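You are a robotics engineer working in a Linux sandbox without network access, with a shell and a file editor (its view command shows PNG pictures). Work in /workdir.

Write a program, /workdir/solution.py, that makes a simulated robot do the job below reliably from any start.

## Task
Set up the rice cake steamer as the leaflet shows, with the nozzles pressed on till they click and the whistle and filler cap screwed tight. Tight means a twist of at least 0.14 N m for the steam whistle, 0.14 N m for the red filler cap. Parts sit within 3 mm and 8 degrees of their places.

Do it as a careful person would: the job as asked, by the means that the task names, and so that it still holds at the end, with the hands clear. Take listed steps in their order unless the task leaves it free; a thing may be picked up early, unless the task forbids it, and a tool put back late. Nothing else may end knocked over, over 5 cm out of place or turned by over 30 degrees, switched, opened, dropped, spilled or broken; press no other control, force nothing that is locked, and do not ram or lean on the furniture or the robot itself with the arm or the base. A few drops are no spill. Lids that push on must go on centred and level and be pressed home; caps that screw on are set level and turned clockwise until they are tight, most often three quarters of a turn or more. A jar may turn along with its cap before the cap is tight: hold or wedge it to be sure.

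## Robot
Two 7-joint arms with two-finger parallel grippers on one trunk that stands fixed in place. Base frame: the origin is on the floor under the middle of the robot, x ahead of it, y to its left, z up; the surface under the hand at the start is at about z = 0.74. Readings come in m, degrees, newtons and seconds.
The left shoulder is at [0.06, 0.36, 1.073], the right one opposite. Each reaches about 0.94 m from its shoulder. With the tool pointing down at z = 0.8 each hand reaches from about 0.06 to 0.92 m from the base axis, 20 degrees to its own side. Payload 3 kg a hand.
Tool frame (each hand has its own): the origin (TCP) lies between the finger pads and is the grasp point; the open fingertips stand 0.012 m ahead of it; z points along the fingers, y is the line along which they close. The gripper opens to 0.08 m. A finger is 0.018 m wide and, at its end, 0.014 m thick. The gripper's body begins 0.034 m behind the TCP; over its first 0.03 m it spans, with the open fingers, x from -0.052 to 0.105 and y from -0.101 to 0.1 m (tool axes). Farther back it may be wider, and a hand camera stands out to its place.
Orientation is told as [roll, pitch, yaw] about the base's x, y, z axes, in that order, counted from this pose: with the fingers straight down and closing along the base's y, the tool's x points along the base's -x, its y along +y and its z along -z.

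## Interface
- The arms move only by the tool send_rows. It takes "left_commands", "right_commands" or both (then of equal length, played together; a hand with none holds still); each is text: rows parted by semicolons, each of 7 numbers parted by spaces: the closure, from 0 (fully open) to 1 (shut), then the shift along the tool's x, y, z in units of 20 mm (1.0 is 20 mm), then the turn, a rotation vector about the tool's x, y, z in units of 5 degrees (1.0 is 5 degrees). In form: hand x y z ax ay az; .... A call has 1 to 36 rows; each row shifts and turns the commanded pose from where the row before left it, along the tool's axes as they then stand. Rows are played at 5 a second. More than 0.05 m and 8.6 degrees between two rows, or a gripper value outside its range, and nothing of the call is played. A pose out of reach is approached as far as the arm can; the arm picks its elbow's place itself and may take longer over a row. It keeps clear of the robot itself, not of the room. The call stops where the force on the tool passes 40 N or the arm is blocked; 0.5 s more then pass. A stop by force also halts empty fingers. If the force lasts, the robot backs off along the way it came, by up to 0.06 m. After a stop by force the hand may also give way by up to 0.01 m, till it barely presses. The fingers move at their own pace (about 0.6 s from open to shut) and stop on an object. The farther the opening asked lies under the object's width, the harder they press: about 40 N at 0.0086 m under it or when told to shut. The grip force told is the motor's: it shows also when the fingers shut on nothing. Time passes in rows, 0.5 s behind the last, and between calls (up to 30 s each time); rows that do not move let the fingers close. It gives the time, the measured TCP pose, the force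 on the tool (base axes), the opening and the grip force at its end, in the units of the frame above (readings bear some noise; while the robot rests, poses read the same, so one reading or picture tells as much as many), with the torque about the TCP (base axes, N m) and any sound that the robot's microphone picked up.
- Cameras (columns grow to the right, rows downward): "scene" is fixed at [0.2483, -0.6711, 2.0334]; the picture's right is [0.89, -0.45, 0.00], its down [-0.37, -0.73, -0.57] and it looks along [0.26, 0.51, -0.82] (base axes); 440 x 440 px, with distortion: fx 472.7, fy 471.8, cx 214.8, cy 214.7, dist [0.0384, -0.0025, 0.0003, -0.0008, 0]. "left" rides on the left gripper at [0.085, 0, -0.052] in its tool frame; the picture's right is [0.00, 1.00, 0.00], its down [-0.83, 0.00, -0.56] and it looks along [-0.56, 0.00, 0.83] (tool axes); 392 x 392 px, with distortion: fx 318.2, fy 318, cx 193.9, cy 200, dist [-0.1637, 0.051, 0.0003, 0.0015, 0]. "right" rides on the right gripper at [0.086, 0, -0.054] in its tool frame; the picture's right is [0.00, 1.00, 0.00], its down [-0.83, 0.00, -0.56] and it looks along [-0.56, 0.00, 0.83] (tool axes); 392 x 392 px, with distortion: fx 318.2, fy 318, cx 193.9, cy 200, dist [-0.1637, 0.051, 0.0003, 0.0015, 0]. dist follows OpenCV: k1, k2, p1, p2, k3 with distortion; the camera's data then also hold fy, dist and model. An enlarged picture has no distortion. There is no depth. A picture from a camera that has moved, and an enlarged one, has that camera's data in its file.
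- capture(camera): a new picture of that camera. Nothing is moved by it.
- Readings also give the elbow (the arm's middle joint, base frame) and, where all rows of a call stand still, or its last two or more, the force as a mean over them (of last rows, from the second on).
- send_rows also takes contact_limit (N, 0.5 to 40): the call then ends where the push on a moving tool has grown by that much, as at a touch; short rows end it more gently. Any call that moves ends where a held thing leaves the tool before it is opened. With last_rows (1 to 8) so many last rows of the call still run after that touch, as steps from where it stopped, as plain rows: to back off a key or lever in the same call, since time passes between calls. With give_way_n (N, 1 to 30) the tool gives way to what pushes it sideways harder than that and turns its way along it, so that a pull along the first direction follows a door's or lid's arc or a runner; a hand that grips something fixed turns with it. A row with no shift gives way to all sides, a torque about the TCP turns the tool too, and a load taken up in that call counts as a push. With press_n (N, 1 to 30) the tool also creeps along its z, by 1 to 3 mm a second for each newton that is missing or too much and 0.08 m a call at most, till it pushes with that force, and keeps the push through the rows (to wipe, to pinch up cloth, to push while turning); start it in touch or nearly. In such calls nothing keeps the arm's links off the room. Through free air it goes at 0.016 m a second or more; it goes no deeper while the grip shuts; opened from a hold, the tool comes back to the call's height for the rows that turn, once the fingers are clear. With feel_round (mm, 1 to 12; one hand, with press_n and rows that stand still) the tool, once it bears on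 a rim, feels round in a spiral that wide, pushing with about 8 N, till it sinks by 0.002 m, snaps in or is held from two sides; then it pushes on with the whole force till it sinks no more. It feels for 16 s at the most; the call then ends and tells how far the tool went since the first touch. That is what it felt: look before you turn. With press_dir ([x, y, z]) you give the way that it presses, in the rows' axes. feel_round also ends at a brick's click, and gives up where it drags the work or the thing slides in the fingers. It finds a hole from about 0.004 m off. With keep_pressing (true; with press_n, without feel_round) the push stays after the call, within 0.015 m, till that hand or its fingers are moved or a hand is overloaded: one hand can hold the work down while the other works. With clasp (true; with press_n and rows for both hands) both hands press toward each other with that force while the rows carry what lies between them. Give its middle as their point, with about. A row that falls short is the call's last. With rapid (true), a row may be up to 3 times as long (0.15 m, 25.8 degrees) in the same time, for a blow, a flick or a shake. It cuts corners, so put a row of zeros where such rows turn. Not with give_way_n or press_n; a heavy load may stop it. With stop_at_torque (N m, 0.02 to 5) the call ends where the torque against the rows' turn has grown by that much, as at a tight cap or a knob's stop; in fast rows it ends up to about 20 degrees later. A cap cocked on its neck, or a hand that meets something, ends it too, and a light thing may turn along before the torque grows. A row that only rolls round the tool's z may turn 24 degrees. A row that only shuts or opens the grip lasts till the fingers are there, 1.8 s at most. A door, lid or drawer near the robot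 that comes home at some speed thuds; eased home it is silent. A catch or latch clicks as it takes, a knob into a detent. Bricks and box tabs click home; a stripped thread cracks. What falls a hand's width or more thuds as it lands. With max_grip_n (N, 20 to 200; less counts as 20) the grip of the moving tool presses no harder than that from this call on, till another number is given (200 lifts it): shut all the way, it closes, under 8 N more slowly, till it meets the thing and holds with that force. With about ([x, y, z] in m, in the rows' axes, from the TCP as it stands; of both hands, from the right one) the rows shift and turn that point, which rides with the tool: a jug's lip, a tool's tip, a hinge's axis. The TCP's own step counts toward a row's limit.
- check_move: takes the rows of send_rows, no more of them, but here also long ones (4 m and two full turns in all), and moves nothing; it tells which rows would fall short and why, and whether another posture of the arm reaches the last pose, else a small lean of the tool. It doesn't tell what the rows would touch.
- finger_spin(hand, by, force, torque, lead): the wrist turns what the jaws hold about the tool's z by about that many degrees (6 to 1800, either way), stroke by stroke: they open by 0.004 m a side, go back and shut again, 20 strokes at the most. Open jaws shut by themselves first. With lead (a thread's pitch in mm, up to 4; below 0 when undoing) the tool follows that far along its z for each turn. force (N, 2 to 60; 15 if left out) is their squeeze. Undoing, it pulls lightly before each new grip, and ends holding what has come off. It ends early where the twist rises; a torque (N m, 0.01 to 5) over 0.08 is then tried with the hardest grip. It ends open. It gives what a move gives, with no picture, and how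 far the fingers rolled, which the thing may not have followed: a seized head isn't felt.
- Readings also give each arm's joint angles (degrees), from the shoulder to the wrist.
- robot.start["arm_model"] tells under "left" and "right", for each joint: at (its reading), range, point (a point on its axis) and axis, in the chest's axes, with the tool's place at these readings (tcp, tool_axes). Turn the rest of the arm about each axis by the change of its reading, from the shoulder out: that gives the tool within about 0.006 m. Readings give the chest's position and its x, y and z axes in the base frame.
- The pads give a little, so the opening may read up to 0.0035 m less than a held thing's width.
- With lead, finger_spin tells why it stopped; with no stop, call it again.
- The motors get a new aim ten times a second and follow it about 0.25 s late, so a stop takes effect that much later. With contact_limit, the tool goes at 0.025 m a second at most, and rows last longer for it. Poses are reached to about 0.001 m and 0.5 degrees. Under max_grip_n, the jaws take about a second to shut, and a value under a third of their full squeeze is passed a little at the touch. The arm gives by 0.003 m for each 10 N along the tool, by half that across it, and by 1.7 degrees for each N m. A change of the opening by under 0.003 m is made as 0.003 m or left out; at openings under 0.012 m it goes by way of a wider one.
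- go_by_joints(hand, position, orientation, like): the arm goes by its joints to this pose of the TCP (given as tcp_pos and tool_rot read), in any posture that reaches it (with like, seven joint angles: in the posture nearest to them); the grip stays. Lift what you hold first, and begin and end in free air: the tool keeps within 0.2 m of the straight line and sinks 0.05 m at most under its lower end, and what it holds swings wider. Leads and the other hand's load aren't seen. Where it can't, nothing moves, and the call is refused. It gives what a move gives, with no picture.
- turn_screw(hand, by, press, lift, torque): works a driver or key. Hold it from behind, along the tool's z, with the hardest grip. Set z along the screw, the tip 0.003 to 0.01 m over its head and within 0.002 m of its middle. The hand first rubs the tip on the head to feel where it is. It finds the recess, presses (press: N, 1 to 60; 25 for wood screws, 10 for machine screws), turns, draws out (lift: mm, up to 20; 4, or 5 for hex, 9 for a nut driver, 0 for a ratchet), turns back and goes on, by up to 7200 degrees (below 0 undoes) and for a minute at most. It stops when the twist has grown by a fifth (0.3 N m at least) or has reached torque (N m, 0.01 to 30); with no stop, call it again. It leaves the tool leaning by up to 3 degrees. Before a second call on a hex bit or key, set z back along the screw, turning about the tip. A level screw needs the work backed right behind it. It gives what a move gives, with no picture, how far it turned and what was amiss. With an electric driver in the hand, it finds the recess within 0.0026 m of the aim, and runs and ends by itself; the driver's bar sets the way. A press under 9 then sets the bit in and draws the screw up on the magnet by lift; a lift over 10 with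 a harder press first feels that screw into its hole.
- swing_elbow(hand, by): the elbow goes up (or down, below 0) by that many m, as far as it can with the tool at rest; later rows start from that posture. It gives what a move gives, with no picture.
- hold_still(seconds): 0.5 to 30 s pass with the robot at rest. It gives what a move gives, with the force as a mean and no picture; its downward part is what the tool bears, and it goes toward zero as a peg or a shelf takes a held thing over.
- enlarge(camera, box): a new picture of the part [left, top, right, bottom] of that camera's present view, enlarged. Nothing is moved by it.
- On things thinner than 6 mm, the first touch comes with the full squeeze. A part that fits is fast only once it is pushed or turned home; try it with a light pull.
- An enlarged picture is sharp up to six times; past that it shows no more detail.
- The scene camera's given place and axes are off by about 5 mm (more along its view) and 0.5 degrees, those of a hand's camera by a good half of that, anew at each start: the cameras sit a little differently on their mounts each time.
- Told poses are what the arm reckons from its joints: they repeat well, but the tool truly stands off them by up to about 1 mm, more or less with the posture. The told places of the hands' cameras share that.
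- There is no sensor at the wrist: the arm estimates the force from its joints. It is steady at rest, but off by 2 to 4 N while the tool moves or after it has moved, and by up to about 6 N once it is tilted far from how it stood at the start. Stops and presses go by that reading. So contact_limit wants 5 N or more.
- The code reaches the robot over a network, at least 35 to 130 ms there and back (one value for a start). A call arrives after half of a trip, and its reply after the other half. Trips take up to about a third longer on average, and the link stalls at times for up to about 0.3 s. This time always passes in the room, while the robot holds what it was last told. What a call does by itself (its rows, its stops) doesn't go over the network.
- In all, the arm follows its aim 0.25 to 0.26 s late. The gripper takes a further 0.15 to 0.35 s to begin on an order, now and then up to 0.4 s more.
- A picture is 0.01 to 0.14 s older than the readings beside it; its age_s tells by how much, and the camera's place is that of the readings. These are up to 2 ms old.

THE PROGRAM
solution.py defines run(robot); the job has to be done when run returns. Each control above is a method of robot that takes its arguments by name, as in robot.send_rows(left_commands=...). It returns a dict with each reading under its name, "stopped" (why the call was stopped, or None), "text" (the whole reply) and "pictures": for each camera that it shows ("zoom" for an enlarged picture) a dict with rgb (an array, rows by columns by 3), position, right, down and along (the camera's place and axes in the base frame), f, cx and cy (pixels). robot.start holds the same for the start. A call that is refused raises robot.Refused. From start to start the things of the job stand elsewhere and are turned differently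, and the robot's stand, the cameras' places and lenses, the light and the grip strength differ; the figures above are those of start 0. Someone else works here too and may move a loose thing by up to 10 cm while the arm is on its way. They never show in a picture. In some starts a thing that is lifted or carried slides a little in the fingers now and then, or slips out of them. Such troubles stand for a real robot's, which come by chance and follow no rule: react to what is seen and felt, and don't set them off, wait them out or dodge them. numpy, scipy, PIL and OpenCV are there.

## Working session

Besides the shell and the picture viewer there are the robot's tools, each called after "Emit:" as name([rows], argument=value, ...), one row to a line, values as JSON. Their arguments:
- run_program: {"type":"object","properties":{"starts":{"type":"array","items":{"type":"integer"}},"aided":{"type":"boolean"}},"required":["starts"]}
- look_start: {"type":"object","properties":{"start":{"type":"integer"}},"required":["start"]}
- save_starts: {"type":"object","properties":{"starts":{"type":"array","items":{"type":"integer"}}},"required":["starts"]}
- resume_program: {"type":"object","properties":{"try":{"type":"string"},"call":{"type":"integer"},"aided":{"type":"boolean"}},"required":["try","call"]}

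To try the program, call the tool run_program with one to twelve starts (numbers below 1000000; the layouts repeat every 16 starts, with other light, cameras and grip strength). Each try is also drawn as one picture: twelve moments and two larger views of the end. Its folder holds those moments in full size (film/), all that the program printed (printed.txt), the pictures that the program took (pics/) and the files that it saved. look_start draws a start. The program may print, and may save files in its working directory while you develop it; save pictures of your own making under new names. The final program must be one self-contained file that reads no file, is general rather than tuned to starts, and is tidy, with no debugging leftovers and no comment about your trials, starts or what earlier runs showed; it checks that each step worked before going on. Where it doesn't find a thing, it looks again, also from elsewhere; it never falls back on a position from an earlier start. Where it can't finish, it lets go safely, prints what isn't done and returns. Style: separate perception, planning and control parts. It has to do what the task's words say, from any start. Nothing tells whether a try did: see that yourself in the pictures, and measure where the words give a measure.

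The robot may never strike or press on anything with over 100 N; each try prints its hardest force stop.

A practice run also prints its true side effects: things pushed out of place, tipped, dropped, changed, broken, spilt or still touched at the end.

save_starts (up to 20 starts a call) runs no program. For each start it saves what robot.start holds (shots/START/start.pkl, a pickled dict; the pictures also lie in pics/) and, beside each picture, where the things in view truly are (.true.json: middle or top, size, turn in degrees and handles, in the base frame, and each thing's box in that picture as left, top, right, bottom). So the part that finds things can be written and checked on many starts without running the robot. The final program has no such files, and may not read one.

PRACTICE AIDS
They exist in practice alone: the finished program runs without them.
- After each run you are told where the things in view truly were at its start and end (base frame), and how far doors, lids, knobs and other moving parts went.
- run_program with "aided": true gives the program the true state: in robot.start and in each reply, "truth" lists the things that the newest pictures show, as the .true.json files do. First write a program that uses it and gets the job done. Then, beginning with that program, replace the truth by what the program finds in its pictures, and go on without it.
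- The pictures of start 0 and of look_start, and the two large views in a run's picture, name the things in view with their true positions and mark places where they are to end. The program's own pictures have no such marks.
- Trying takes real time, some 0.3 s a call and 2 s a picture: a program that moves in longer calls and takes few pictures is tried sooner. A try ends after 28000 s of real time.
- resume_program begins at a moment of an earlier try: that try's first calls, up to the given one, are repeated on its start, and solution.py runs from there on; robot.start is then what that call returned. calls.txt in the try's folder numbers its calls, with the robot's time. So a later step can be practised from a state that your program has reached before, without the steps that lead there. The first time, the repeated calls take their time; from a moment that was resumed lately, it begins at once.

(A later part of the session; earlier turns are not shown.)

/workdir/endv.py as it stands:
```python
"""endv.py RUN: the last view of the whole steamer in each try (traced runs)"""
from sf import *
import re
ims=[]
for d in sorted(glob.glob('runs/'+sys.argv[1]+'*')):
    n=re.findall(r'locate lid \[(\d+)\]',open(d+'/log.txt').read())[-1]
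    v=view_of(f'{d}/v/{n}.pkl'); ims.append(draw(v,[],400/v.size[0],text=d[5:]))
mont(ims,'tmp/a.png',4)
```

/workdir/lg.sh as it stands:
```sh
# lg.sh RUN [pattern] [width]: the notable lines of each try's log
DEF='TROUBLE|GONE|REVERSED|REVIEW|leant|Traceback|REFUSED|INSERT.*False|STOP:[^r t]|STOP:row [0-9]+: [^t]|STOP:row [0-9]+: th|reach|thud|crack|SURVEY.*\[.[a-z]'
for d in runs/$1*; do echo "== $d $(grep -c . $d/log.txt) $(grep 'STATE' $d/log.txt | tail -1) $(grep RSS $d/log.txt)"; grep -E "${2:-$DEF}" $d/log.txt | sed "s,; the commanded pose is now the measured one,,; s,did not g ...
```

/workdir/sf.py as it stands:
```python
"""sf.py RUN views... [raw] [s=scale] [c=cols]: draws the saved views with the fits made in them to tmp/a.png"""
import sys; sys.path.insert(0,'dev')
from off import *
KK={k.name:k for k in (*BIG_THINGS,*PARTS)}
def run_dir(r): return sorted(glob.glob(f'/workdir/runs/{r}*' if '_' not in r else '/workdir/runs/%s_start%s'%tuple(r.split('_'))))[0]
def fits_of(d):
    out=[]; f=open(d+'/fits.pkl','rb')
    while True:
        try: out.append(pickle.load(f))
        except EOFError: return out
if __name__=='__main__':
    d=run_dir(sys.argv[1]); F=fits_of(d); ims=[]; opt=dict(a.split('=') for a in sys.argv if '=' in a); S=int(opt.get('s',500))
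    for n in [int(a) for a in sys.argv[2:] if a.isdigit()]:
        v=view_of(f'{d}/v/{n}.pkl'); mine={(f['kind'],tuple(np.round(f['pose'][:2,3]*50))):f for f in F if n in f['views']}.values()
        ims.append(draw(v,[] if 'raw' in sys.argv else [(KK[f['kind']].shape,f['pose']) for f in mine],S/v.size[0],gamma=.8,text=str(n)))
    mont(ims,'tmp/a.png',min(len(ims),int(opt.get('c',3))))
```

```bash
cd /workdir && cat src/42_plan.py src/60_job.py
```

```text
@dataclass
class Grasp:
    tool: np.ndarray
    hold: np.ndarray    # the thing's pose in the tool's frame
    width: float        # of the thing between the shut pads
    opening: float      # of the fingers on their way down
    cost: float
    side: str = ''


@dataclass
class Transfer:
    thing: Thing = None
    grasp: Grasp = None
    goals: tuple = ()   # the thing's poses that would do, the easiest first
    cost: float = np.inf
    ending: str = 'set down'    # or 'mount', or 'slide' for a thing that is not lifted


PLAY = 9 * MM       # how much wider than a thing the fingers open
SPINS = range(0, 360, 15)
# Ever more thorough searches for a grasp. Each tries turns round the thing, leans of the hand, shifts (mm) of
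# the pads off the thing's axis, and slopes of the line along which the fingers close.
SEARCHES = ((SPINS, (0, -8, 8, -16, 16, -26, 26, -38, 38, 46, 54), (0,), (0,)),
            (np.arange(0, 360, 7.5), range(-40, 56, 5), (0, -3.5, 3.5), (0,)),
            (np.arange(0, 360, 7.5), range(-30, 51, 8), (0, -3.5, 3.5), (-8, 8)))


def tool_at(point, closing, lean, offset, width, floor):
    """The tool with its pads round the point, or as near as the floor lets the fingertips."""
    up = unit(Z - closing * closing[2])
    tool = shift(*point)
    tool[:3, :3] = np.c_[np.cross(closing, up), closing, up]
    tool = tool @ FINGERS_DOWN @ shift(offset * MM) @ turn(Y, lean) @ shift(z=-PAD_MIDDLE)
    lowest = tool[2, 3] - np.abs(tool[2, :3]) @ (9 * MM, (width + PLAY) / 2 + 14 * MM, 12.3 * MM)
    return shift(z=max(floor + 2.5 * MM - lowest, 0)) @ tool


def grip_lines(thing, spins):
    """The level lines along which the fingers can close on the thing: across its axis, or from end to end.

    Each is (the thing's pose, spun to match; point; direction; width; cost).
    """
    kind, pose = thing.kind, thing.pose
    level = np.cross(Z, pose[:3, 2])
    if length(level) > 0.1 and kind is not LID:
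        spins = heading(level @ pose[:3, :3]) + np.array([-90, 90])
    for spin in spins:
        spun = pose @ shift(*np.multiply(kind.grip_axis, MM)) @ turn(Z, spin)
        for rank, (height, width) in enumerate(np.multiply(kind.grips, MM)):
            cost = 2 * abs(np.sin(np.radians(spin))) if kind is LID else rank
            yield pose if kind is LID else spun, transform(spun, height * Z), spun[:3, 1], width, cost
        along = np.cross(spun[:3, 1], Z)
        ends = (transform(pose, kind.shape.corners) - thing.middle) @ along
        if abs(tilt_of(pose) - 90) < 12 and np.ptp(ends) + PLAY < FULL_OPENING + 2 * MM:
            middle = thing.middle + along * (ends.min() + ends.max()) / 2
            for angle in (0, -45, 45) if kind.bore else (0,):       # a hollow part is held by its wall
                wall = transform(turn(along, angle), (kind.bore[0] + 1 if kind.bore else 0) * MM * Z)
                yield spun, middle + wall, along, round(np.ptp(ends), 4), 3 + abs(angle) / 45


def grasps(thing, spins=SPINS, leans=(0,), offsets=(0,), slopes=(0,)):
    """The ways to take the thing, with the hand leaning about the line along which its fingers close.

    On a lying rod they may close aslant, as they swing it square.
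    """
    shape = thing.kind.shape
    surface = transform(thing.pose, shape.surface(3 * MM))
    floor = thing.bottom
    for line, lean, offset in itertools.product(grip_lines(thing, spins), leans, offsets):
        pose, point, closing, width, cost = line
        tool, opening = tool_at(point, closing, lean, offset, width, floor), min(width + PLAY, FULL_OPENING)
        hold = inverse(tool) @ pose
        if point[2] < floor + 4.5 * MM or not hand_clears(thing.kind, tuple(np.round(hold, 4).flat), width):
            continue
        rod = tilt_of(pose) > 75 and shape.radius > 1.6 * width
        for slant, slope in itertools.product((0, -20, 20, -35, 35, -50, 50) if rod else (0,), slopes):
            if slant or slope:
                skewed = unit(transform(turn(Z, slant), closing) + np.radians(slope) * Z)
                tool = tool_at(point, skewed, lean, offset, width, floor)
                near = transform(inverse(tool), surface)
                reach = np.abs(near[np.abs(near @ np.cross(tool[2, :3], Y)) < 16 * MM, 1]).max()
                opening = np.ceil((2 * reach + PLAY) / 0.002) * 0.002
            if opening <= FULL_OPENING and pads_cover(transform(inverse(tool), surface), width):
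                yield Grasp(tool, hold, width, opening, cost + abs(slant) / 9 + abs(offset) / 3 + abs(slope) / 2)


def pads_cover(points, width):
    """Whether a thing with these points (in the tool's frame) has its full width well inside the pads' edges."""
    inside = points[(np.abs(points[:, 0]) < 7 * MM) & (np.abs(points[:, 2] - 2.5 * MM) < 5.7 * MM), 1]
    return len(inside) > 0 and np.ptp(inside) > 0.9 * width


@functools.lru_cache(maxsize=256)
def hand_clears(kind, hold, width):
    """Whether the hand touches the thing that it holds with nothing but its pads."""
    points = transform(inverse(np.reshape(hold, (4, 4))), hand_points(width + 2 * MM))
    near = length(points - kind.shape.middle) < kind.shape.radius + 5 * MM
    return np.all(kind.shape.distance(points[near]) > 0.5 * MM)


def come_to_rest(kind, pose):
    """The pose that a thing takes when it is let go on the table in this one."""
    if tilt_of(pose) <= kind.sway + 1:
        return shift(*pose[:2, 3], TABLE_Z) @ turn(Z, heading(pose[:3, 0]))
    settling = min((rest - tilt_of(pose) for rest in kind.rests), key=abs)
    pose = nudged(pose, np.r_[0, 0, 0, np.radians(settling) * unit(np.cross(Z, pose[:3, 2]))])
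    return shift(z=TABLE_Z - Thing(kind, pose).bottom) @ pose


def cheapest(choices, default=Transfer()):
    return min(choices, key=lambda choice: choice.cost, default=default)


class Planner:
    """Chooses what is carried next, by which hand and in which grasp."""
    EASY = 4.5      # the cost up to which a grasp needs no second thought
    DETOUR = 3      # the cost of setting something down on the way
    LONG_WAY = 30   # the cost of a way to the seat that needs more than one such detour
    SLIDE = 0.03    # how far the steamer is slid to make room
    DROP = 6 * MM   # how far over the table a low thing may be let go, if the fingertips touch first

    def __init__(self, chains, scene):
        self.chains, self.scene = chains, scene
        self.shunned = []       # tool poses that have led to trouble

    def costs(self, sides, relief, poses, openings):
        """The poses' costs for each of the arms, raised where a like pose has led to trouble."""
        alike = [sum(np.allclose(pose, other, atol=(0.35, 0.35, 0.35, 0.015)) for other in self.shunned)
                 for pose in poses]
        return pose_costs([self.chains[side] for side in sides], relief, poses, openings) + 1.5 * np.array(alike)

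    def relief(self, *left_out):
        return Relief(self.scene.table, [thing for thing in self.scene.things if thing not in left_out])

    def picks(self, thing, relief):
        """The grasps that an arm has room for, the easiest first."""
        picks = []
        for search in SEARCHES:
            options = list(grasps(thing, *search))
            costs = self.costs(self.chains, relief, [g.tool for g in options], [g.opening for g in options])
            picks += [replace(grasp, side=side, cost=grasp.cost + cost) for side, row in zip(self.chains, costs)
                      for grasp, cost in zip(options, row) if cost < np.inf]
            if sum(pick.cost < self.EASY or search is not SEARCHES[0] for pick in picks) > 3:
                break
        return sorted(picks, key=lambda pick: pick.cost)

    def put(self, thing, grasp, goals, relief):
        """The transfer of a thing that is held in this grasp."""
        tools = [goal @ inverse(grasp.hold) for goal in goals]
        costs = self.costs([grasp.side], relief, tools, grasp.width + PLAY)[0]
        return Transfer(thing, grasp, [goals[i] for i in np.argsort(costs)], grasp.cost + costs.min(initial=np.inf))

    def transfer(self, thing, picks, goals, relief):
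        """The easiest way to bring a thing to one of the goals."""
        best, tried = Transfer(), set()
        for grasp in itertools.takewhile(lambda grasp: grasp.cost + 1 < best.cost, picks):
            hold = (grasp.side, *np.round(grasp.hold, 3).flat)
            if hold not in tried:
                tried.add(hold)
                best = cheapest([best, self.put(thing, grasp, goals, relief)])
        return best

    def grasp_in_place(self, kind, pose, relief):
        """The easiest grasp from straight above of a part on its seat, or None."""
        options = [grasp for grasp in grasps(Thing(kind, pose)) if not grasp.cost]
        costs = self.costs(self.chains, relief, [g.tool for g in options], options[0].opening)
        return cheapest([replace(grasp, side=side, cost=cost) for side, row in zip(self.chains, costs)
                         for grasp, cost in zip(options, row) if cost < np.inf], None)

    def first_in_reach(self, side, poses, opening, *left_out):
        costs = pose_costs([self.chains[side]], self.relief(*left_out), poses, opening)[0]
        return next((pose for pose, cost in zip(poses, costs) if cost < np.inf), poses[-1])

    def vantage(self, grasp):
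        """A pose from which the hand's camera overlooks the place of the grasp: a high, upright one if that can be."""
        yaw = self.chains[grasp.side].lean_and_yaw(grasp.tool)[1]
        upright = shift(*grasp.tool[:3, 3]) @ turn(Z, yaw) @ FINGERS_DOWN
        poses = [shift(z=height) @ pose for height in (0.16, 0.11, 0.06) for pose in (upright, grasp.tool)]
        return self.first_in_reach(grasp.side, poses, FULL_OPENING)

    def hover(self, thing, grasp, tool):
        """A pose over that of the tool, from which the camera sees both the held part and its seat."""
        poses = [shift(*-back * tool[:2, 2], (thing.kind.sinks + 35) * MM) @ tool for back in (0.05, 0)]
        return self.first_in_reach(grasp.side, poses, grasp.width, thing)

    def over_steamer(self):
        """The arm and the pose from which a hand's camera looks down on all the seats."""
        lid = self.scene.the(LID).pose
        poses = [lid @ turn(Z, spin) @ shift(0.04, 0, 0.27) @ turn(Y, 20) @ FINGERS_DOWN for spin in SPINS]
        costs = self.costs(self.chains, self.relief(), poses, FULL_OPENING)
        arm, best = np.unravel_index(costs.argmin(), costs.shape)
        return list(self.chains)[arm], poses[best]

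    def seat_goals(self, kind, seat):
        """The poses of a part on its seat. The lid goes on so that its two threads can be reached."""
        place = self.scene.place(kind, seat)
        if kind is not LID:
            return [place @ turn(Z, spin) for spin in SPINS]
        goals, relief = [place, place @ turn(Z, 180)], self.relief(self.scene.the(LID))
        return [goal for goal in goals
                if all(self.grasp_in_place(part, goal @ shift(*np.multiply(part.seats[0], MM)), relief)
                       for part in (CAP, WHISTLE))] or goals

    def table_goals(self, kind, tilt, relief):
        """Poses of a tilted thing at free places. A thing that stays lying is laid so that it can be stood up."""
        rest = shift(z=TABLE_Z + self.DROP * (kind is CAP or abs(tilt) > kind.sway)) @ resting(kind.shape, tilt)
        spots, surface = relief.free_spots(self.chains.values(), kind.shape.radius), kind.shape.surface(6 * MM)
        goals = [shift(*spot) @ turn(Z, bearing) @ rest for spot in spots for bearing in SPINS[::2]]
        goals = [goal for goal in goals if relief.room(transform(goal, surface) + MM * Z) > 7]
        righting = [grasp for grasp in grasps(Thing(kind, rest), leans=(-26,)) if grasp.hold[2, 2] < 0.2]
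        if abs(tilt) <= kind.sway or not goals or not righting:
            return goals
        grasp = min(righting, key=lambda grasp: grasp.cost + grasp.hold[2, 2])
        tools = [goal @ inverse(rest) @ grasp.tool for goal in goals]
        costs = self.costs(self.chains, relief, tools, grasp.opening).min(0)
        return [goal for goal, cost in zip(goals, costs) if cost <= costs.min() + 1]

    def staging(self, thing, picks, relief):
        """A transfer to a free place on the table, where the thing then stands as nearly upright as can be."""
        kind = thing.kind
        standing = [np.linspace(-kind.sway, kind.sway, 5 if kind.sway > 20 else 3)] if kind.sway else []
        lying = [(-tilt, tilt) for rest in kind.rests[1:] for tilt in (rest, rest + 8)]
        for tilts in standing + lying if picks else ():
            options = [self.transfer(thing, picks, self.table_goals(kind, tilt, relief), relief) for tilt in tilts]
            best = cheapest(replace(option, cost=option.cost + 2 * bool(tilt)) for option, tilt in zip(options, tilts))
            if best.thing:
                return best
        return Transfer()

    def laying_down(self, thing, grasp):
        """A transfer of a held thing to the table: as for staging if the hand can do that, else at any tilt."""
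        relief = self.relief(thing)
        best = self.staging(thing, [grasp], relief)
        return best if best.thing else cheapest(
            self.transfer(thing, [grasp], self.table_goals(thing.kind, tilt, relief), relief) for tilt in SPINS)

    def relief_round(self, thing, seat, *ignored):
        """The relief for bringing a thing to the seat. The fingers may touch the nozzle that it goes onto."""
        bearer = self.scene.bearer(thing.kind, seat)
        return self.relief(thing, *ignored, bearer if bearer.kind is NOZZLE else None)

    def mounting(self, thing, grasp, seat):
        """The transfer of a held part to its seat."""
        return self.put(thing, grasp, self.seat_goals(thing.kind, seat), self.relief_round(thing, seat))

    def toward_seat(self, thing, seat, ignored=()):
        """The first transfer on the thing's easiest way to the seat, with the cost of the whole way.

        A lying part with two like ends is stood up first, so that it can be seen which end is up.
        """
        kind, relief = thing.kind, self.relief_round(thing, seat, *ignored)
        picks, goals = self.picks(thing, relief), self.seat_goals(kind, seat)
        doubtful = kind.bore and tilt_of(thing.pose) > 45
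        direct = Transfer() if doubtful else replace(self.transfer(thing, picks, goals, relief), ending='mount')
        staging = Transfer() if direct.cost < 2 * self.EASY else self.staging(thing, picks, relief)
        if staging.thing:
            staged = Thing(kind, come_to_rest(kind, staging.goals[0]))
            onward = self.transfer(staged, self.picks(staged, relief), goals, relief).cost
            righted = tilt_of(staged.pose) < tilt_of(thing.pose) - 20
            freed = length(staged.middle - thing.middle) > 0.05
            staging.cost += self.DETOUR + min(onward, self.LONG_WAY + (0 if righted else 10 if freed else np.inf))
        return cheapest([direct, staging])

    def clearing(self, thing, seat):
        """A transfer that takes one of the parts which hem the thing in to a free place. The pusher goes last."""
        near = [other for other in self.scene.loose(*PARTS) if 0 < length(other.middle - thing.middle) < 0.5]
        for movable in [other for other in near if other.kind is not PUSHER], near:
            while movable and (wish := self.toward_seat(thing, seat, movable)).thing:
                limb = self.limb_points(wish.grasp)
                in_way = [other for other in movable if Relief(self.scene.table, [other]).room(limb) < 7]
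                transfer = cheapest(map(self.aside, in_way))
                if transfer.thing or not in_way:
                    return replace(transfer, cost=transfer.cost + self.DETOUR + wish.cost)
                movable = [other for other in movable if other not in in_way]
        return Transfer()

    def limb_points(self, grasp):
        balls = self.chains[grasp.side].postures(grasp.tool[None])[1][0]
        return np.vstack([transform(grasp.tool, hand_points(grasp.opening)), arm_points(balls)])

    def aside(self, thing):
        thing = self.scene.topmost(thing)
        relief = self.relief(thing)
        return self.staging(thing, self.picks(thing, relief), relief)

    def sliding(self, thing):
        """A transfer that slides the steamer, by the lid's knob, a little away from a thing that it hems in."""
        scene = self.scene
        lid, boiler, relief = scene.the(LID), scene.the(BOILER), self.relief(thing, *scene.steamer())
        walls = transform(boiler.pose, BOILER.shape.surface(6 * MM))
        if not scene.mounted or thing.bottom > lid.bottom or length(walls - thing.middle).min() > 0.1:
            return Transfer()
        away = heading(walls[length(walls - thing.middle).argmin()] - thing.middle)
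        moves = [shift(*transform(turn(Z, away + aside), self.SLIDE * X)) for aside in (0, -25, 25, -50, 50)]
        goals = [move @ lid.pose for move in moves if relief.room(transform(move, walls) + 3 * MM * Z) > 1
                 and length(transform(move, boiler.middle) - scene.first_seen[BOILER]) < 1.4 * self.SLIDE]
        return replace(self.transfer(lid, self.picks(lid, self.relief(lid)), goals[:1], relief), ending='slide')

    def settling(self):
        """A transfer that slides a lid which rides on the boiler's rim toward its low side, where it drops in."""
        lid, relief = self.scene.the(LID), self.relief(*self.scene.steamer())
        goal = shift(*self.SLIDE / 2 * unit(lid.pose[:2, 2])) @ lid.pose
        return replace(self.transfer(lid, self.picks(lid, self.relief(lid)), [goal], relief), ending='slide')

    def next_transfer(self, things, seat):
        """What to carry next so that one of the things gets to the seat. What lies loose on the lid goes first."""
        strays = [thing for thing in self.scene.loose(*PARTS) if thing.bottom > TABLE_Z + 0.06]
        best = cheapest(self.toward_seat(stray, seat) if stray.kind is things[0].kind else self.aside(stray)
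                        for stray in strays)
        if best.thing:
            return best
        bare = [thing for thing in things if self.scene.topmost(thing) is thing]
        best = cheapest(self.toward_seat(thing, seat) for thing in bare) if bare else self.aside(things[0])
        if best.cost > self.LONG_WAY or best.grasp.cost > self.EASY + self.DETOUR:
            best = cheapest([best, *(self.clearing(thing, seat) for thing in bare)])
        return best if best.thing else self.sliding(things[0])


def post(x, y, lean, yaw=0):
    return shift(x, y, TABLE_Z + 0.43) @ turn(Z, yaw) @ turn(Y, lean) @ FINGERS_DOWN


# Tool poses from which the hands' cameras see the whole table between them, and where an idle hand waits.
LOOKOUTS = {'left': [post(0.48, 0.24, 30), post(0.67, 0.22, 15), post(0.68, 0.54, 15), post(0.48, 0.55, 30)],
            'right': [post(0.48, -0.08, 30), post(0.65, -0.10, 15), post(0.68, -0.40, 15), post(0.48, -0.40, 30)]}
OTHER_LOOKOUTS = {
    'left': [post(0.36, 0.30, 32), post(0.76, 0.34, 0), post(0.72, 0.62, 0, 25), post(0.45, 0.66, 30, 30)],
    'right': [post(0.36, -0.05, 32), post(0.66, 0.02, 0), post(0.76, -0.28, 0), post(0.38, -0.35, 32, -20)]}
PARKED = {'left': post(0.36, 0.50, 10), 'right': post(0.36, -0.40, 10)}
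# ======================================================================================================
# The job
# ======================================================================================================

class Job:
    """Goes through the leaflet's steps. After a trouble it frees the hands, takes stock and tries again."""
    TROUBLES_A_STEP = 6
    TRANSFERS_A_TRY = 8

    def __init__(self, robot):
        self.worker = Worker(robot)
        self.scene, self.planner = self.worker.scene, self.worker.planner
        self.troubles = {step: [] for step in STEPS}
        self.failures = (Trouble, robot.Refused)
        self.wary = False       # whether things may have been moved unseen since the last survey

    def next_step(self):
        """The first open step that has not been given up and whose part has something to go onto."""
        return next((step for step in STEPS if not self.scene.done(step) and self.scene.ready(*step)
                     and len(self.troubles[step]) < self.TROUBLES_A_STEP), None)

    def choose(self, kind, seat):
        """The next transfer, planned on a close look at the thing that it takes."""
        if not self.scene.loose(kind):
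            raise Trouble(f'no {kind.name} is to be seen')
        inspected = []
        while True:
            choices = [thing for thing in inspected if thing.kind is kind], self.scene.loose(kind)
            transfers = (self.planner.next_transfer(things, seat) for things in choices if things)
            transfer = next((transfer for transfer in transfers if transfer.thing), None)
            if not transfer:
                raise Trouble(f'no hand can get at the {kind.name}')
            if transfer.thing in inspected:
                return transfer
            self.worker.inspect(transfer, self.wary)
            inspected.append(transfer.thing)

    def carry_out(self, transfer, seat):
        worker = self.worker
        if transfer.ending == 'slide':
            worker.slide(transfer)
        elif transfer.ending == 'set down':
            worker.pick_up(transfer)
            worker.set_down()
        else:
            if transfer.thing.kind is LID:
                worker.sight_boiler(transfer)
            worker.pick_up(transfer)
            worker.mount(seat)

    def bring(self, kind, seat):
        for _ in range(self.TRANSFERS_A_TRY):
            transfer = self.choose(kind, seat)
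            self.wary = True
            with contextlib.suppress(Replan):
                self.carry_out(transfer, seat)
            if (kind, seat) in self.scene.mounted:
                return
        raise Trouble(f'the {kind.name} cannot be taken so that it goes in')

    def do(self, kind, seat):
        if any(big in self.scene.missing() for big in BIG_THINGS):
            raise Trouble('the steamer and what stands by it are not all to be seen')
        if (kind, seat) not in self.scene.mounted:
            self.bring(kind, seat)
        elif kind is LID:
            self.worker.settle_lid()
        if not self.scene.done((kind, seat)):
            self.worker.fasten(self.scene.mounted[kind, seat], seat)

    def free_hands(self):
        worker = self.worker
        for _ in range(2):
            with contextlib.suppress(*self.failures):
                if worker.held and worker.arm.width > 3 * MM:
                    worker.set_down()
        try:
            worker.let_go()
        except self.failures:
            worker.arm.straighten()

    def take_stock(self, thorough=False):
        self.wary = False
        for _ in range(3):
            try:
                return self.worker.survey(thorough)
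            except self.failures:
                self.free_hands()

    def run(self):
        self.take_stock()
        while step := self.next_step():
            try:
                self.do(*step)
                if not self.next_step() and not self.worker.review():
                    raise Trouble('not all parts are as they were left')
            except self.failures as trouble:
                print(f'Trouble with the {step[0].name}: {trouble}.')
                self.troubles[step].append(trouble)
                self.planner.shunned.append(self.worker.venture)
                self.free_hands()
                self.take_stock(thorough=len(self.troubles[step]) % 2 == 0)

    def report(self):
        undone = [step for step in STEPS if not self.scene.done(step)]
        for kind, seat in undone:
            number = f' {kind.seats.index(seat) + 1}' if len(kind.seats) > 1 else ''
            print(f'Not done: {kind.name}{number} ({(self.troubles[kind, seat] or ["its base is missing"])[-1]}).')
        if not undone:
            print('The steamer is set up.')


def run(robot):
    job = Job(robot)
    job.run()
    job.report()
```

```bash
cd /workdir && cat src/50_arm.py src/55_work.py
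```

```text
# ======================================================================================================
# Control
# ======================================================================================================

class Trouble(Exception):
    """A step has not worked out as it was planned."""


class Replan(Trouble):
    """A close look has corrected what the plan was made for."""


class Arm:
    """One arm with its gripper and its camera."""
    GIVE = 0.4 * MM     # how far the tool stays behind its aim for each newton that it pushes with

    def __init__(self, robot, side):
        self.robot, self.side = robot, side
        self.chain = Chain(robot.start, side)
        self.mount = NOMINAL_MOUNT
        self.heard = set()              # the sounds since this was last cleared
        self.read(robot.start)
        self.aim = self.pose            # the commanded pose, from which the next row starts
        self.opening = FULL_OPENING     # the commanded opening

    def read(self, reply):
        self.pose = shift(*reply[f'{self.side}_tcp_pos'])
        self.pose[:3, :3] = Rotation.from_euler('xyz', reply[f'{self.side}_tool_rot'], degrees=True).as_matrix()
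        self.pose = self.pose @ FINGERS_DOWN
        self.width = reply[f'{self.side}_gripper_width']
        self.force = np.array(reply[f'{self.side}_wrist_force'])
        self.moment = np.array(reply[f'{self.side}_moment'])
        self.roll = reply[f'{self.side}_joint angles'][6]
        self.stopped, self.text = reply['stopped'], reply['text']
        self.heard.update(line for line in self.text.splitlines() if line.startswith('heard'))
        if self.stopped:
            self.aim = self.pose

    def follow(self, poses, **options):
        """Plays one row for each pose. Tells whether they all ran without a stop."""
        for first in range(0, len(poses), 36):
            rows = []
            for pose in poses[first:first + 36]:
                step = difference(inverse(self.aim) @ pose, np.eye(4))
                rows.append([1 - self.opening / FULL_OPENING, *step[:3] / 0.02, *np.degrees(step[3:]) / 5])
                self.aim = pose
            text = '; '.join(' '.join(f'{value:.5f}' for value in row) for row in rows)
            self.read(self.robot.send_rows(**{f'{self.side}_commands': text}, **options))
            if self.stopped or 'leant on something' in self.text:
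                return False
            if 'out of reach' not in self.text:
                error = difference(self.pose, self.aim)
                self.aim = nudged(self.aim, error * np.clip(1 - 0.5 * MM / (length(error[:3]) + 1e-9), 0.25, 1))
        return True

    def travel(self, poses):
        """Goes through free air."""
        if poses and not self.follow([*poses, poses[-1]]):
            raise Trouble(f'the {self.side} arm did not get through ({self.stopped or "it touched something"})')
        if not np.allclose(difference(self.pose, self.aim), 0, atol=[8 * MM] * 3 + [0.08] * 3):
            raise Trouble(f'the {self.side} arm does not reach where it was sent')

    def go(self, pose, step=0.03):
        self.travel(self.chain.between(self.aim, pose, step))

    def feel(self, pose, limit=8, step=5 * MM):
        """Goes slowly and stops at a touch. Tells whether the tool got to the pose."""
        return self.follow([*self.chain.between(self.aim, pose, step, 3), pose], contact_limit=limit)

    def press(self, force, seconds=1.0, **options):
        """Pushes straight down, and eases off again."""
        down = [float(value) for value in -self.aim[2, :3]]
        self.follow([self.aim] * round(5 * seconds), press_n=force, press_dir=down, **options)
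        self.aim = shift(z=-self.GIVE * max(self.force[2], 0)) @ self.pose
        self.follow([self.pose] * 2)

    def straighten(self):
        """Brings the elbow back up, from where long moves let it wander."""
        like = self.chain.postures(self.aim[None])[0][0]
        if np.isfinite(like).all():
            orientation = Rotation.from_matrix((self.aim @ FINGERS_DOWN)[:3, :3]).as_euler('xyz', degrees=True)
            with contextlib.suppress(self.robot.Refused):
                self.read(self.robot.go_by_joints(hand=self.side, position=self.aim[:3, 3].tolist(),
                                                  orientation=orientation.tolist(), like=like.tolist()))

    def set_jaws(self, opening, **options):
        self.opening = min(opening, FULL_OPENING)
        aim = self.aim
        self.follow([aim, aim], **options)
        self.aim = aim

    def shut(self, force=200):
        self.set_jaws(0, max_grip_n=force)

    def twist(self, steps, enough=np.inf):
        """Rolls the tool clockwise in small steps. Gives the torque (N m) against each of them."""
        torques = []
        while len(torques) < steps and not (len(torques) > 3 and np.mean(torques[-4:]) > enough):
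            self.follow([self.aim @ turn(Z, 2.5)] * 2)
            torques.append(self.moment[2])
        return torques

    def spin(self, degrees, **options):
        """Turns what is between the fingers, stroke by stroke, and leaves the wrist with room to roll either way.

        Gives how far the fingers rolled, and whether the twist stopped them.
        """
        reply = self.robot.finger_spin(hand=self.side, by=degrees, **options)
        self.read(reply)
        self.aim = self.pose
        self.set_jaws(self.width + PLAY * (reply[f'{self.side}_gripper_force'] > 2))
        off_middle = self.roll - (self.chain.low[6] + self.chain.high[6]) / 2
        back = self.chain.sense * (off_middle - np.clip(off_middle, -90, 90))
        self.travel([self.aim @ turn(Z, angle) for angle in np.linspace(0, back, 2 + int(abs(back) / 8))])
        return abs(reply['fingers rolled']), 'twist' in (reply['stopped'] or '')

    def picture(self, box):
        box = [float(value) for value in np.clip(box, 0, PICTURE_SIZE)]
        return self.robot.enlarge(camera=self.side, box=box)['pictures']['zoom']

    def view(self, picture):
        return View(picture, self.pose @ self.mount, [(Shape(boxes=finger_boxes(self.width)), self.pose)])

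    def look_around(self):
        """The camera's whole view, at twice its plain sharpness."""
        halves = ((0, PICTURE_SIZE / 2 + 4), (PICTURE_SIZE / 2 - 4, PICTURE_SIZE))
        return self.view(stitched([self.picture((left, top, right, bottom))
                                   for left, right in halves for top, bottom in halves]))

    def look_at(self, *bodies, margin=12 * MM):
        """An enlarged view of the (shape, pose) bodies."""
        lens = self.robot.start['pictures'][self.side]
        back = inverse(self.pose @ self.mount)
        local = np.vstack([transform(back @ pose, shape.corners) for shape, pose in bodies])
        depths = np.maximum(local[:, 2:], 0.03)
        slopes = np.clip(np.vstack([local[:, :2] - margin, local[:, :2] + margin]) / np.tile(depths, (2, 1)), -0.7, 0.7)
        pixels = (lens['cx'], lens['cy']) + lens['f'] * slopes * (1 + lens['dist'][0] * slopes ** 2)
        half = np.clip(np.ptp(pixels, axis=0).max() / 2, PICTURE_SIZE / 12, PICTURE_SIZE / 2)
        middle = np.clip((pixels.min(0) + pixels.max(0)) / 2, half, PICTURE_SIZE - half)
        return self.view(self.picture([*middle - half, *middle + half]))

    def calibrate(self):
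        """Measures how the camera sits on the hand. Tells whether that worked."""
        self.set_jaws(FULL_OPENING)
        mount = camera_mount([self.picture(box) for box in PAD_BOXES], self.width)
        if mount is not None:
            self.mount = mount
        return mount is not None
class Worker:
    """What the two arms can do with things. One works while the other waits, and the scene is kept up to date."""
    TIGHT = 0.17        # N m; a fifth more than is asked, as the torque reading is noisy
    PRESS = 30          # N; more than any nozzle takes to click

    def __init__(self, robot):
        self.arms = {side: Arm(robot, side) for side in PARKED}
        self.scene = Scene()
        self.planner = Planner({side: arm.chain for side, arm in self.arms.items()}, self.scene)
        self.arm = self.arms['left']            # the one that works
        self.held, self.grasp = None, None
        self.venture = np.eye(4)                # the tool's pose at the grasp or the goal that was last made for
        self.turned = collections.Counter()     # how far each part on a thread has been screwed down

    # Getting about

    def move(self, pose):
        """Takes the working hand, with what it holds, over all things to the pose."""
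        arm, points = self.arm, hand_points(round(self.arm.width, 3))
        if self.scene.table is None:
            return arm.go(pose)
        if self.held:
            points = np.vstack([points, transform(self.grasp.hold, self.held.kind.shape.surface(6 * MM))])
        step = 0.03 if self.held else 0.045
        arm.travel(route(arm.chain, self.planner.relief(self.held), arm.aim, pose, points, step))

    def park(self):
        self.move(PARKED[self.arm.side])
        self.arm.straighten()

    def use(self, side):
        if side != self.arm.side and length(self.arm.aim[:3, 3] - PARKED[self.arm.side][:3, 3]) > 0.01:
            self.park()
        self.arm = self.arms[side]

    # Looking

    def survey(self, thorough):
        """Finds all things anew. If thorough, or if some do not show, it looks again from other places."""
        views = []
        for side in sorted(self.arms, key=lambda side: side != self.arm.side):
            self.use(side)
            self.park()
        for lookouts in LOOKOUTS, OTHER_LOOKOUTS:
            for side, arm in self.arms.items():
                arm.opening = FULL_OPENING
                for lookout in lookouts[side]:
                    arm.go(lookout, 0.045)
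                    if arm.mount is NOMINAL_MOUNT:
                        arm.calibrate()
                    views.append(arm.look_around())
                arm.go(PARKED[side], 0.045)
                arm.straighten()
            self.scene.survey(views)
            if self.scene.mounted and not self.review():
                self.scene.survey(views)
            if not (thorough or self.scene.missing()):
                return

    def look_from(self, side, pose):
        self.use(side)
        self.move(pose)
        self.arm.straighten()
        return self.arm.look_around()

    def overlook_steamer(self):
        scene, lid = self.scene, self.scene.the(LID)
        side, pose = self.planner.over_steamer()
        self.arms[side].opening = FULL_OPENING
        fit = locate_lid(scene.levelled(lid.pose), self.look_from(side, pose), bodies(scene.things, lid))
        if fit.support < 0.5:
            raise Trouble('the lid is not where it was')
        scene.note_lid(fit.pose)

    def review(self):
        """Looks from above at the seats on which parts may sit loosely. Tells whether they are as it was noted."""
        scene, noted = self.scene, set(self.scene.mounted)
        self.overlook_steamer()
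        for step in STEPS[1:]:
            kind, seat = step
            if not scene.ready(*step) or scene.covered(*step) or scene.done(step) and kind.fixing != 'set':
                continue
            expected = Thing(kind, shift(z=kind.travel * MM) @ scene.place(*step))
            view, others = self.arm.look_at(expected.body), bodies(scene.steamer(), scene.mounted.get(step))
            if Trace(*expected.body, view, others).share > 0.5:
                thing = scene.mounted.pop(step, expected)
                if is_seated(expected, view, others):
                    scene.mount(thing, seat, kind.fixing == 'set')
        self.park()
        return noted == set(scene.mounted)

    def inspect(self, transfer, wary):
        """Brings the places of a thing and its neighbours up to date. If wary, any change counts as a trouble."""
        self.venture = transfer.grasp.tool
        gone = self.scene.refresh(self.look_from(transfer.grasp.side, self.planner.vantage(transfer.grasp)))
        if gone and wary:
            raise Trouble(f'the {gone[0].kind.name} is not where it was')

    def in_sight(self, thing, view):
        """Whether enough of the thing should show in the view to tell where it is."""
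        return len(Trace(*thing.body, view, bodies(self.scene.things, thing)).points) >= 30

    def sight(self, thing, views, search=4 * MM):
        """Brings a thing's place up to date from close views."""
        fit = locate(thing, views, bodies(self.scene.things, thing), search)
        if fit.support < 0.5 or fit.count < 20:
            raise Trouble(f'the {thing.kind.name} is not where it was')
        return fit.pose

    def sight_boiler(self, transfer):
        """Measures the boiler's place with the hand posed as it will be with the lid, which then hides it."""
        boiler, side = self.scene.the(BOILER), transfer.grasp.side
        tool = transfer.goals[0] @ inverse(transfer.grasp.hold)
        views = [self.look_from(side, shift(*along * boiler.pose[:2, 0], 0.07) @ tool) for along in (0.09, 0, -0.09)]
        boiler.pose = self.sight(boiler, views, 8 * MM)

    def look_at_held(self, *also):
        """Measures how the thing lies in the hand. Gives the view, which takes in the other bodies, too."""
        arm, thing = self.arm, self.held
        if abs(arm.width - self.grasp.width + MM) > 4 * MM:
            raise Trouble(f'the {thing.kind.name} has slipped in the fingers')
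        thing.pose = arm.pose @ self.grasp.hold
        view = arm.look_around() if thing.kind is LID else arm.look_at(thing.body, *also)
        fit = locate_held(thing, view, arm.pose, bodies(self.scene.things, thing))
        if fit.support < 0.45:
            raise Trouble(f'the {thing.kind.name} lies askew in the fingers')
        thing.pose, self.grasp = fit.pose, replace(self.grasp, hold=inverse(arm.pose) @ fit.pose)
        return view

    # Taking and setting down

    def reach_round(self, thing, grasp):
        """Brings the open fingers round the thing, keeping an eye on it."""
        self.use(grasp.side)
        self.venture = grasp.tool
        arm, point = self.arm, transform(inverse(thing.pose), grasp.tool[:3, 3])

        def tool():
            return shift(*transform(thing.pose, point)[:2] - grasp.tool[:2, 3]) @ grasp.tool

        self.move(shift(z=0.06) @ grasp.tool)
        arm.set_jaws(grasp.opening)
        above, planned_axis = arm.look_at(thing.body), thing.pose[:3, 2]
        thing.pose = self.sight(thing, [above], 8 * MM)
        if is_reversed(thing, above):
            thing.pose = thing.flipped
        if angle_between(thing.pose[:3, 2], planned_axis) > 15:
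            raise Replan(f'the {thing.kind.name} does not lie as was thought')
        arm.go(shift(z=0.04) @ tool())
        if not arm.feel(tool()) and arm.pose[2, 3] > grasp.tool[2, 3] + 3 * MM:
            raise Trouble(f'the hand met something over the {thing.kind.name}')
        close = arm.look_at(thing.body)
        if self.in_sight(thing, close):
            self.sight(thing, [close])
            thing.pose = self.sight(thing, [above, close])
            arm.feel(tool())

    def take(self, thing, grasp):
        self.reach_round(thing, grasp)
        self.arm.shut()
        if abs(self.arm.width - grasp.width + MM) > 4 * MM:
            raise Trouble(f'the fingers did not shut on the {thing.kind.name} as they should')

    def pick_up(self, transfer):
        self.take(transfer.thing, transfer.grasp)
        self.held, self.grasp = transfer.thing, transfer.grasp
        self.arm.go(shift(z=0.03) @ self.arm.aim, 0.01)
        self.look_at_held()

    def let_go(self):
        """Opens the fingers and draws them off upward."""
        arm = self.arm
        if arm.opening < arm.width - 2 * MM:
            arm.set_jaws(arm.width + PLAY + MM)
        self.held = None
        arm.go(shift(z=0.06) @ arm.aim, 0.02)

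    def set_down(self):
        """Sets the held thing on a free place of the table."""
        arm, thing = self.arm, self.held
        transfer = self.planner.laying_down(thing, self.grasp)
        if not transfer.thing:
            raise Trouble(f'there is no place to set the {thing.kind.name} down')
        goal = transfer.goals[0]
        self.venture = goal @ inverse(self.grasp.hold)
        self.move(shift(z=0.025) @ self.venture)
        with contextlib.suppress(Trouble):
            self.look_at_held()
        arm.feel(shift(z=0.015) @ goal @ inverse(self.grasp.hold))
        arm.feel(shift(z=-0.01) @ goal @ inverse(self.grasp.hold), limit=6)
        thing.pose = come_to_rest(thing.kind, goal)
        self.let_go()

    def slide(self, transfer):
        """Slides the steamer over the table by the lid's knob."""
        lid, way = transfer.thing, shift(*(transfer.goals[0] - transfer.thing.pose)[:3, 3])
        self.take(lid, transfer.grasp)
        self.arm.go(way @ self.arm.aim, 3 * MM)
        self.scene.move(lid, way @ lid.pose)
        self.let_go()

    # Mounting

    def aim_at(self, seat):
        """Holds the part over its seat. Gives the part's pose on the seat, as it is seen from there."""
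        thing, kind, scene = self.held, self.held.kind, self.scene
        bearer = scene.bearer(kind, seat)
        for _ in range(3):
            hold, transfer = self.grasp.hold, self.planner.mounting(thing, self.grasp, seat)
            if transfer.cost == np.inf:
                break
            goal = transfer.goals[0]
            self.venture = goal @ inverse(hold)
            self.move(self.planner.hover(thing, self.grasp, self.venture))
            view = self.look_at_held((kind.shape, goal))
            if length(difference(self.grasp.hold, hold)[3:]) < np.radians(3):
                hidden = kind is LID or not self.in_sight(bearer, view)
                return goal if hidden else self.sight(bearer, [view], 6 * MM) @ inverse(bearer.pose) @ goal
        raise Trouble(f'the {kind.name} cannot be set in as it is held')

    def insert(self, goal):
        """Lowers the held part till it bears. Tells whether it has gone into its place, not onto the rim of that."""
        arm, kind = self.arm, self.held.kind
        home = goal @ inverse(self.grasp.hold)

        def height():
            return (arm.pose - home)[2, 3] / MM

        arm.go(shift(z=(kind.sinks + 25) * MM) @ home, 0.01)
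        for level, limit, step in (kind.sinks + 12, 8, 5), (kind.sinks + 4, 8, 5), (-6, 6, 3):
            if not arm.feel(shift(z=level * MM) @ home, limit, step * MM):
                break
        if kind.travel + 2.5 < height() < kind.sinks + 4:
            arm.press(9, 3)
        if kind.enters < height() < kind.sinks + 4:
            arm.press(9, feel_round=4)
        return -5 < height() < kind.enters

    def press_home(self, home):
        """Presses the held nozzle on. Tells whether it clicked, or else stays down with the tool at that height."""
        for options in {}, {'feel_round': 3}:
            if not self.clicked():
                self.arm.press(self.PRESS, 2, **options)
        return self.clicked() or self.arm.pose[2, 3] < home + 1.5 * MM

    def clicked(self):
        return any('snap' in sound or 'click' in sound for sound in self.arm.heard)

    def mount(self, seat):
        """Sets the held part on its seat, and looks whether it has stayed there."""
        arm, thing, kind = self.arm, self.held, self.held.kind
        for _ in range(1 if kind is LID else 3):
            goal = self.aim_at(seat)
            arm.heard.clear()
            if self.insert(goal):
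                break
            self.planner.shunned.append(self.venture)
            arm.go(shift(z=0.03) @ arm.aim, 0.01)
        else:
            raise Trouble(f'the {kind.name} does not go into its place')
        home = goal @ inverse(self.grasp.hold)
        fast = kind.fixing == 'set' or kind.fixing == 'press' and self.press_home(home[2, 3])
        thing.pose = shift(*(arm.pose - home)[:2, 3], 0 if fast else kind.travel * MM) @ goal
        self.let_go()
        if kind is LID:
            self.check_lid(thing, seat)
        elif not self.clicked():
            self.check_seat(thing)
        self.scene.mount(thing, seat, fast)

    def check_lid(self, lid, seat):
        seen = self.sight(lid, [self.arm.look_around()])
        if length((seen - self.scene.place(LID, seat))[:3, 3]) > 4 * MM:
            raise Trouble('the lid does not sit where it should')
        lid.pose = self.scene.levelled(seen)

    def settle_lid(self):
        """Brings a lid that has come up onto the boiler's rim back down, and looks what still sits on it."""
        lid, transfer = self.scene.the(LID), self.planner.settling()
        if transfer.thing:
            self.slide(transfer)
            lid.pose = self.scene.levelled(lid.pose)
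            self.survey(thorough=False)
        if lid not in self.scene.fast:
            raise Trouble('the lid rides on the rim of the boiler')

    def check_seat(self, thing):
        if not is_seated(thing, self.arm.look_at(thing.body), bodies(self.scene.things, thing)):
            raise Trouble(f'the {thing.kind.name} does not sit where it should')

    def fasten(self, thing, seat):
        """Presses or screws on a part that sits loosely on its seat, and looks where that has left the steamer."""
        kind, scene, travel = thing.kind, self.scene, thing.kind.travel * MM
        thing.pose = shift(z=travel) @ scene.place(kind, seat)
        grasp = self.planner.grasp_in_place(kind, thing.pose, self.planner.relief(thing))
        if not grasp:
            raise Trouble(f'no hand can get at the {kind.name} on its seat')
        self.reach_round(thing, grasp)
        self.arm.heard.clear()
        if kind.fixing == 'press':
            self.arm.shut()
        fast = self.press_home(grasp.tool[2, 3] - travel) if kind.fixing == 'press' else self.screw_tight(thing)
        self.let_go()
        if not fast:
            raise Trouble(f'the {kind.name} has not gone fast')
        scene.move(scene.the(LID), self.sight(scene.the(LID), [self.arm.look_around()], 8 * MM))
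        thing.pose = scene.place(kind, seat)
        self.check_seat(thing)
        scene.mount(thing, seat, fast)

    def screw_tight(self, thing):
        """Runs the part between the open fingers down its thread. Tells whether it then bears the twist asked.

        A part that jams before half of its way is cocked, and is backed off again.
        """
        arm, kind = self.arm, thing.kind
        start = shift(*(thing.pose - arm.aim)[:2, 3]) @ arm.aim
        arm.feel(start)
        for _ in range(6):
            rolled, stiff = arm.spin(1440, force=15, torque=0.2, lead=kind.pitch)
            self.turned[thing] += rolled
            cocked = stiff and self.turned[thing] < 180 * kind.travel / kind.pitch
            if cocked:
                arm.spin(-self.turned.pop(thing) - 120, force=40, lead=-kind.pitch)
            arm.feel(shift(*start[:3, 3] - arm.aim[:3, 3] - 3 * MM * Z * (not cocked)) @ arm.aim)
            if stiff and not cocked and self.twist_borne(kind) > self.TIGHT:
                return True
        return False

    def twist_borne(self, kind):
        """The torque (N m) that the part bears, in a grip that slips before it could strip the thread."""
        arm = self.arm
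        idle = np.mean(arm.twist(4))
        arm.shut(0.85 / (kind.grips[0][1] * MM))
        torque = np.mean(arm.twist(12, enough=idle + 0.28)[-5:]) - idle
        arm.set_jaws(arm.width + PLAY + MM)
        return torque
```

```bash
cd /workdir && export OMP_NUM_THREADS=1 OPENBLAS_NUM_THREADS=1 && python3 endv.py 027 && N=30 bash lg.sh 027_start65
```

```text
== runs/027_start65 878 STATE 1218 end cpu 248 real 2171 RSS 366
  #608 t982 send l n25 [815.9 38.5 986.0] [0.1, -35.4, -33.6] F [0.0, -1.2, 1.6] w0.0/28 STOP:row 11: the held thing left the tool heard: thud
TROUBLE do the left arm did not get through (stopped in row 11 (left hand): the held thing left the tool)
SURVEY 119 126 missing [] changed ['mould [896.3 24.0 759.0] t90']
TROUBLE do no hand can get at the mould
SURVEY 137 144 missing [] changed ['nozzle [772.1 128.6 836.7] t0', 'nozzle [753.4 185.9 837.6] t0', 'nozzle [735.2 242.9 837.1] t0', 'nozzle [717.0 299.7 836.7] t0', 'strainer [771.8 128.2 846.7] t0', 'strainer [752.5 1
TROUBLE do no hand can get at the mould
```

View /workdir/tmp/a.png

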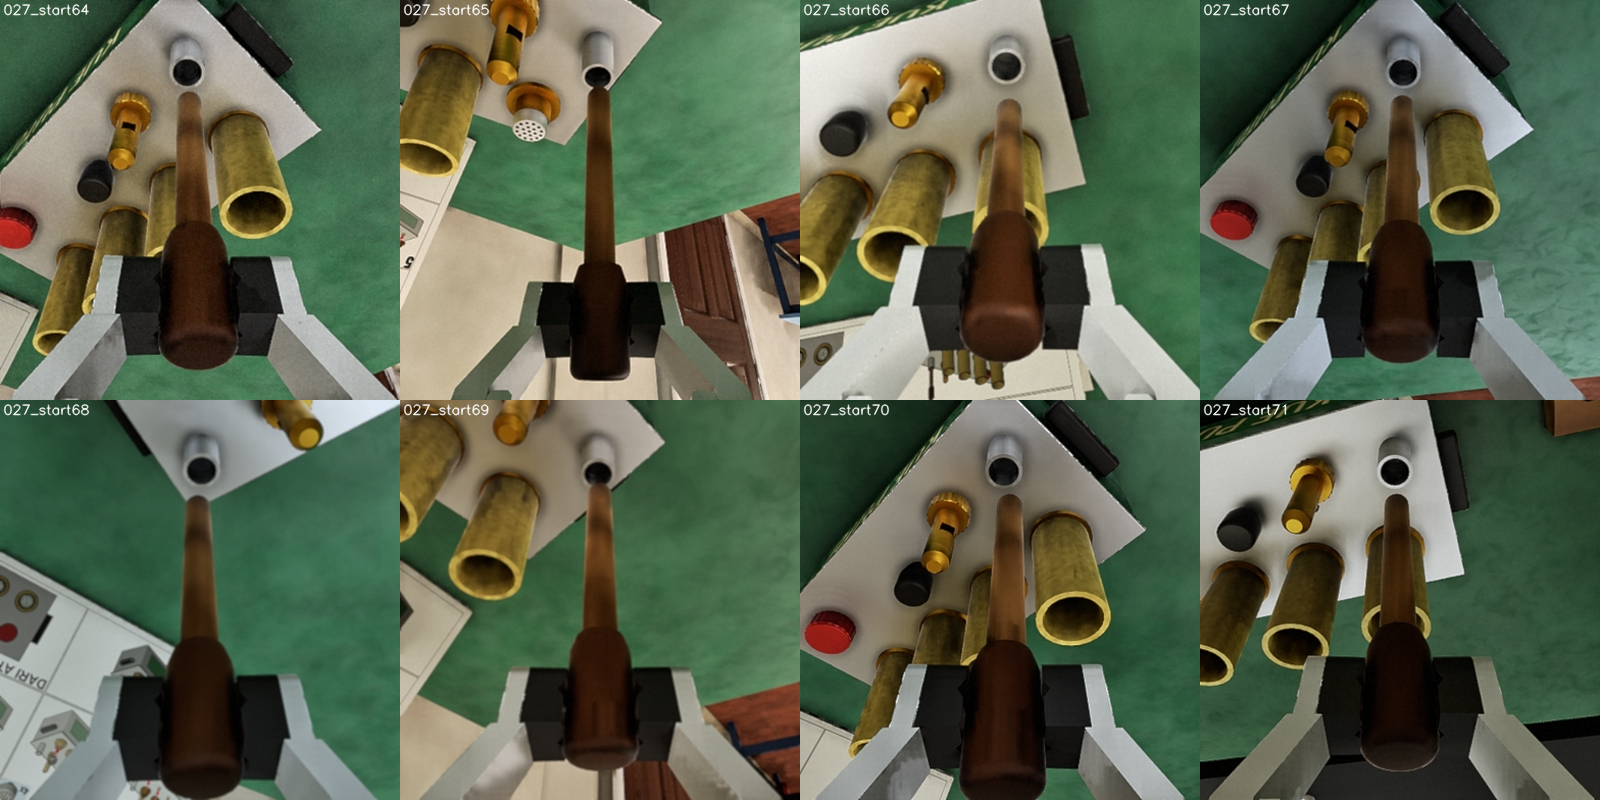

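```bash
cd /workdir; ls runs/027_start65 runs/027_start65/film; cat runs/027_start65/printed.txt | tail -20; grep -n "STATE" runs/027_start65/log.txt | tail -20; cat sv.py sf.py
```

```text
runs/027_start65:
calls.txt
film
film.png
fits.pkl
log.txt
pics
printed.txt
solution.py
v

runs/027_start65/film:
00_0s.png
01_53s.png
02_77s.png
03_120s.png
04_226s.png
05_381s.png
06_482s.png
07_664s.png
08_915s.png
09_1197s.png
10_1331s.png
11_1536s.png
Trouble with the mould: the left arm did not get through (stopped in row 11 (left hand): the held thing left the tool; the commanded pose is now the measured one).
Trouble with the mould: no hand can get at the mould.
Trouble with the mould: no hand can get at the mould.
Trouble with the mould: no hand can get at the mould.
Trouble with the mould: no hand can get at the mould.
Trouble with the mould: no hand can get at the mould.
Not done: mould 4 (no hand can get at the mould).
335:STATE 383 strainer 1 cpu 63 real 942
363:STATE 410 strainer 2 cpu 73 real 1025
415:STATE 463 strainer 3 cpu 92 real 1145
465:STATE 514 mould 0 cpu 109 real 1252
491:STATE 539 mould 1 cpu 117 real 1313
519:STATE 566 mould 2 cpu 126 real 1388
545:STATE 591 mould 3 cpu 135 real 1439
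563:STATE 609 stock cpu 144 real 1473
592:STATE 671 mould 3 cpu 151 real 1526
610:STATE 689 stock cpu 177 real 1629
663:STATE 809 mould 3 cpu 192 real 1736
666:STATE 810 stock cpu 194 real 1741
695:STATE 872 mould 3 cpu 200 real 1790
698:STATE 873 stock cpu 202 real 1794
751:STATE 993 mould 3 cpu 217 real 1908
754:STATE 994 stock cpu 218 real 1912
783:STATE 1056 mould 3 cpu 224 real 1964
786:STATE 1057 stock cpu 226 real 1968
839:STATE 1177 pusher 0 cpu 241 real 2086
877:STATE 1218 end cpu 248 real 2171
"""sv.py RUN_START firstview views...: draws the things of that survey into the views"""
from sf import *
ims=[]
for a in [a for a in sys.argv[1:] if ':' in a]:
    r,first,vs=a.split(':'); d=run_dir(r); T=pickle.load(open(f'{d}/v/survey_{first}.pkl','rb'))
    for n in vs.split(','):
        v=view_of(f'{d}/v/{n}.pkl'); ims.append(draw(v,[(KK[k].shape,p) for k,p in T],520/v.size[0],text=r+' '+n))
mont(ims,'tmp/a.png',3)
"""sf.py RUN views... [raw] [s=scale] [c=cols]: draws the saved views with the fits made in them to tmp/a.png"""
import sys; sys.path.insert(0,'dev')
from off import *
KK={k.name:k for k in (*BIG_THINGS,*PARTS)}
def run_dir(r): return sorted(glob.glob(f'/workdir/runs/{r}*' if '_' not in r else '/workdir/runs/%s_start%s'%tuple(r.split('_'))))[0]
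def fits_of(d):
    out=[]; f=open(d+'/fits.pkl','rb')
    while True:
        try: out.append(pickle.load(f))
        except EOFError: return out
if __name__=='__main__':
    d=run_dir(sys.argv[1]); F=fits_of(d); ims=[]; opt=dict(a.split('=') for a in sys.argv if '=' in a); S=int(opt.get('s',500))
    for n in [int(a) for a in sys.argv[2:] if a.isdigit()]:
        v=view_of(f'{d}/v/{n}.pkl'); mine={(f['kind'],tuple(np.round(f['pose'][:2,3]*50))):f for f in F if n in f['views']}.values()
        ims.append(draw(v,[] if 'raw' in sys.argv else [(KK[f['kind']].shape,f['pose']) for f in mine],S/v.size[0],gamma=.8,text=str(n)))
    mont(ims,'tmp/a.png',min(len(ims),int(opt.get('c',3))))
```

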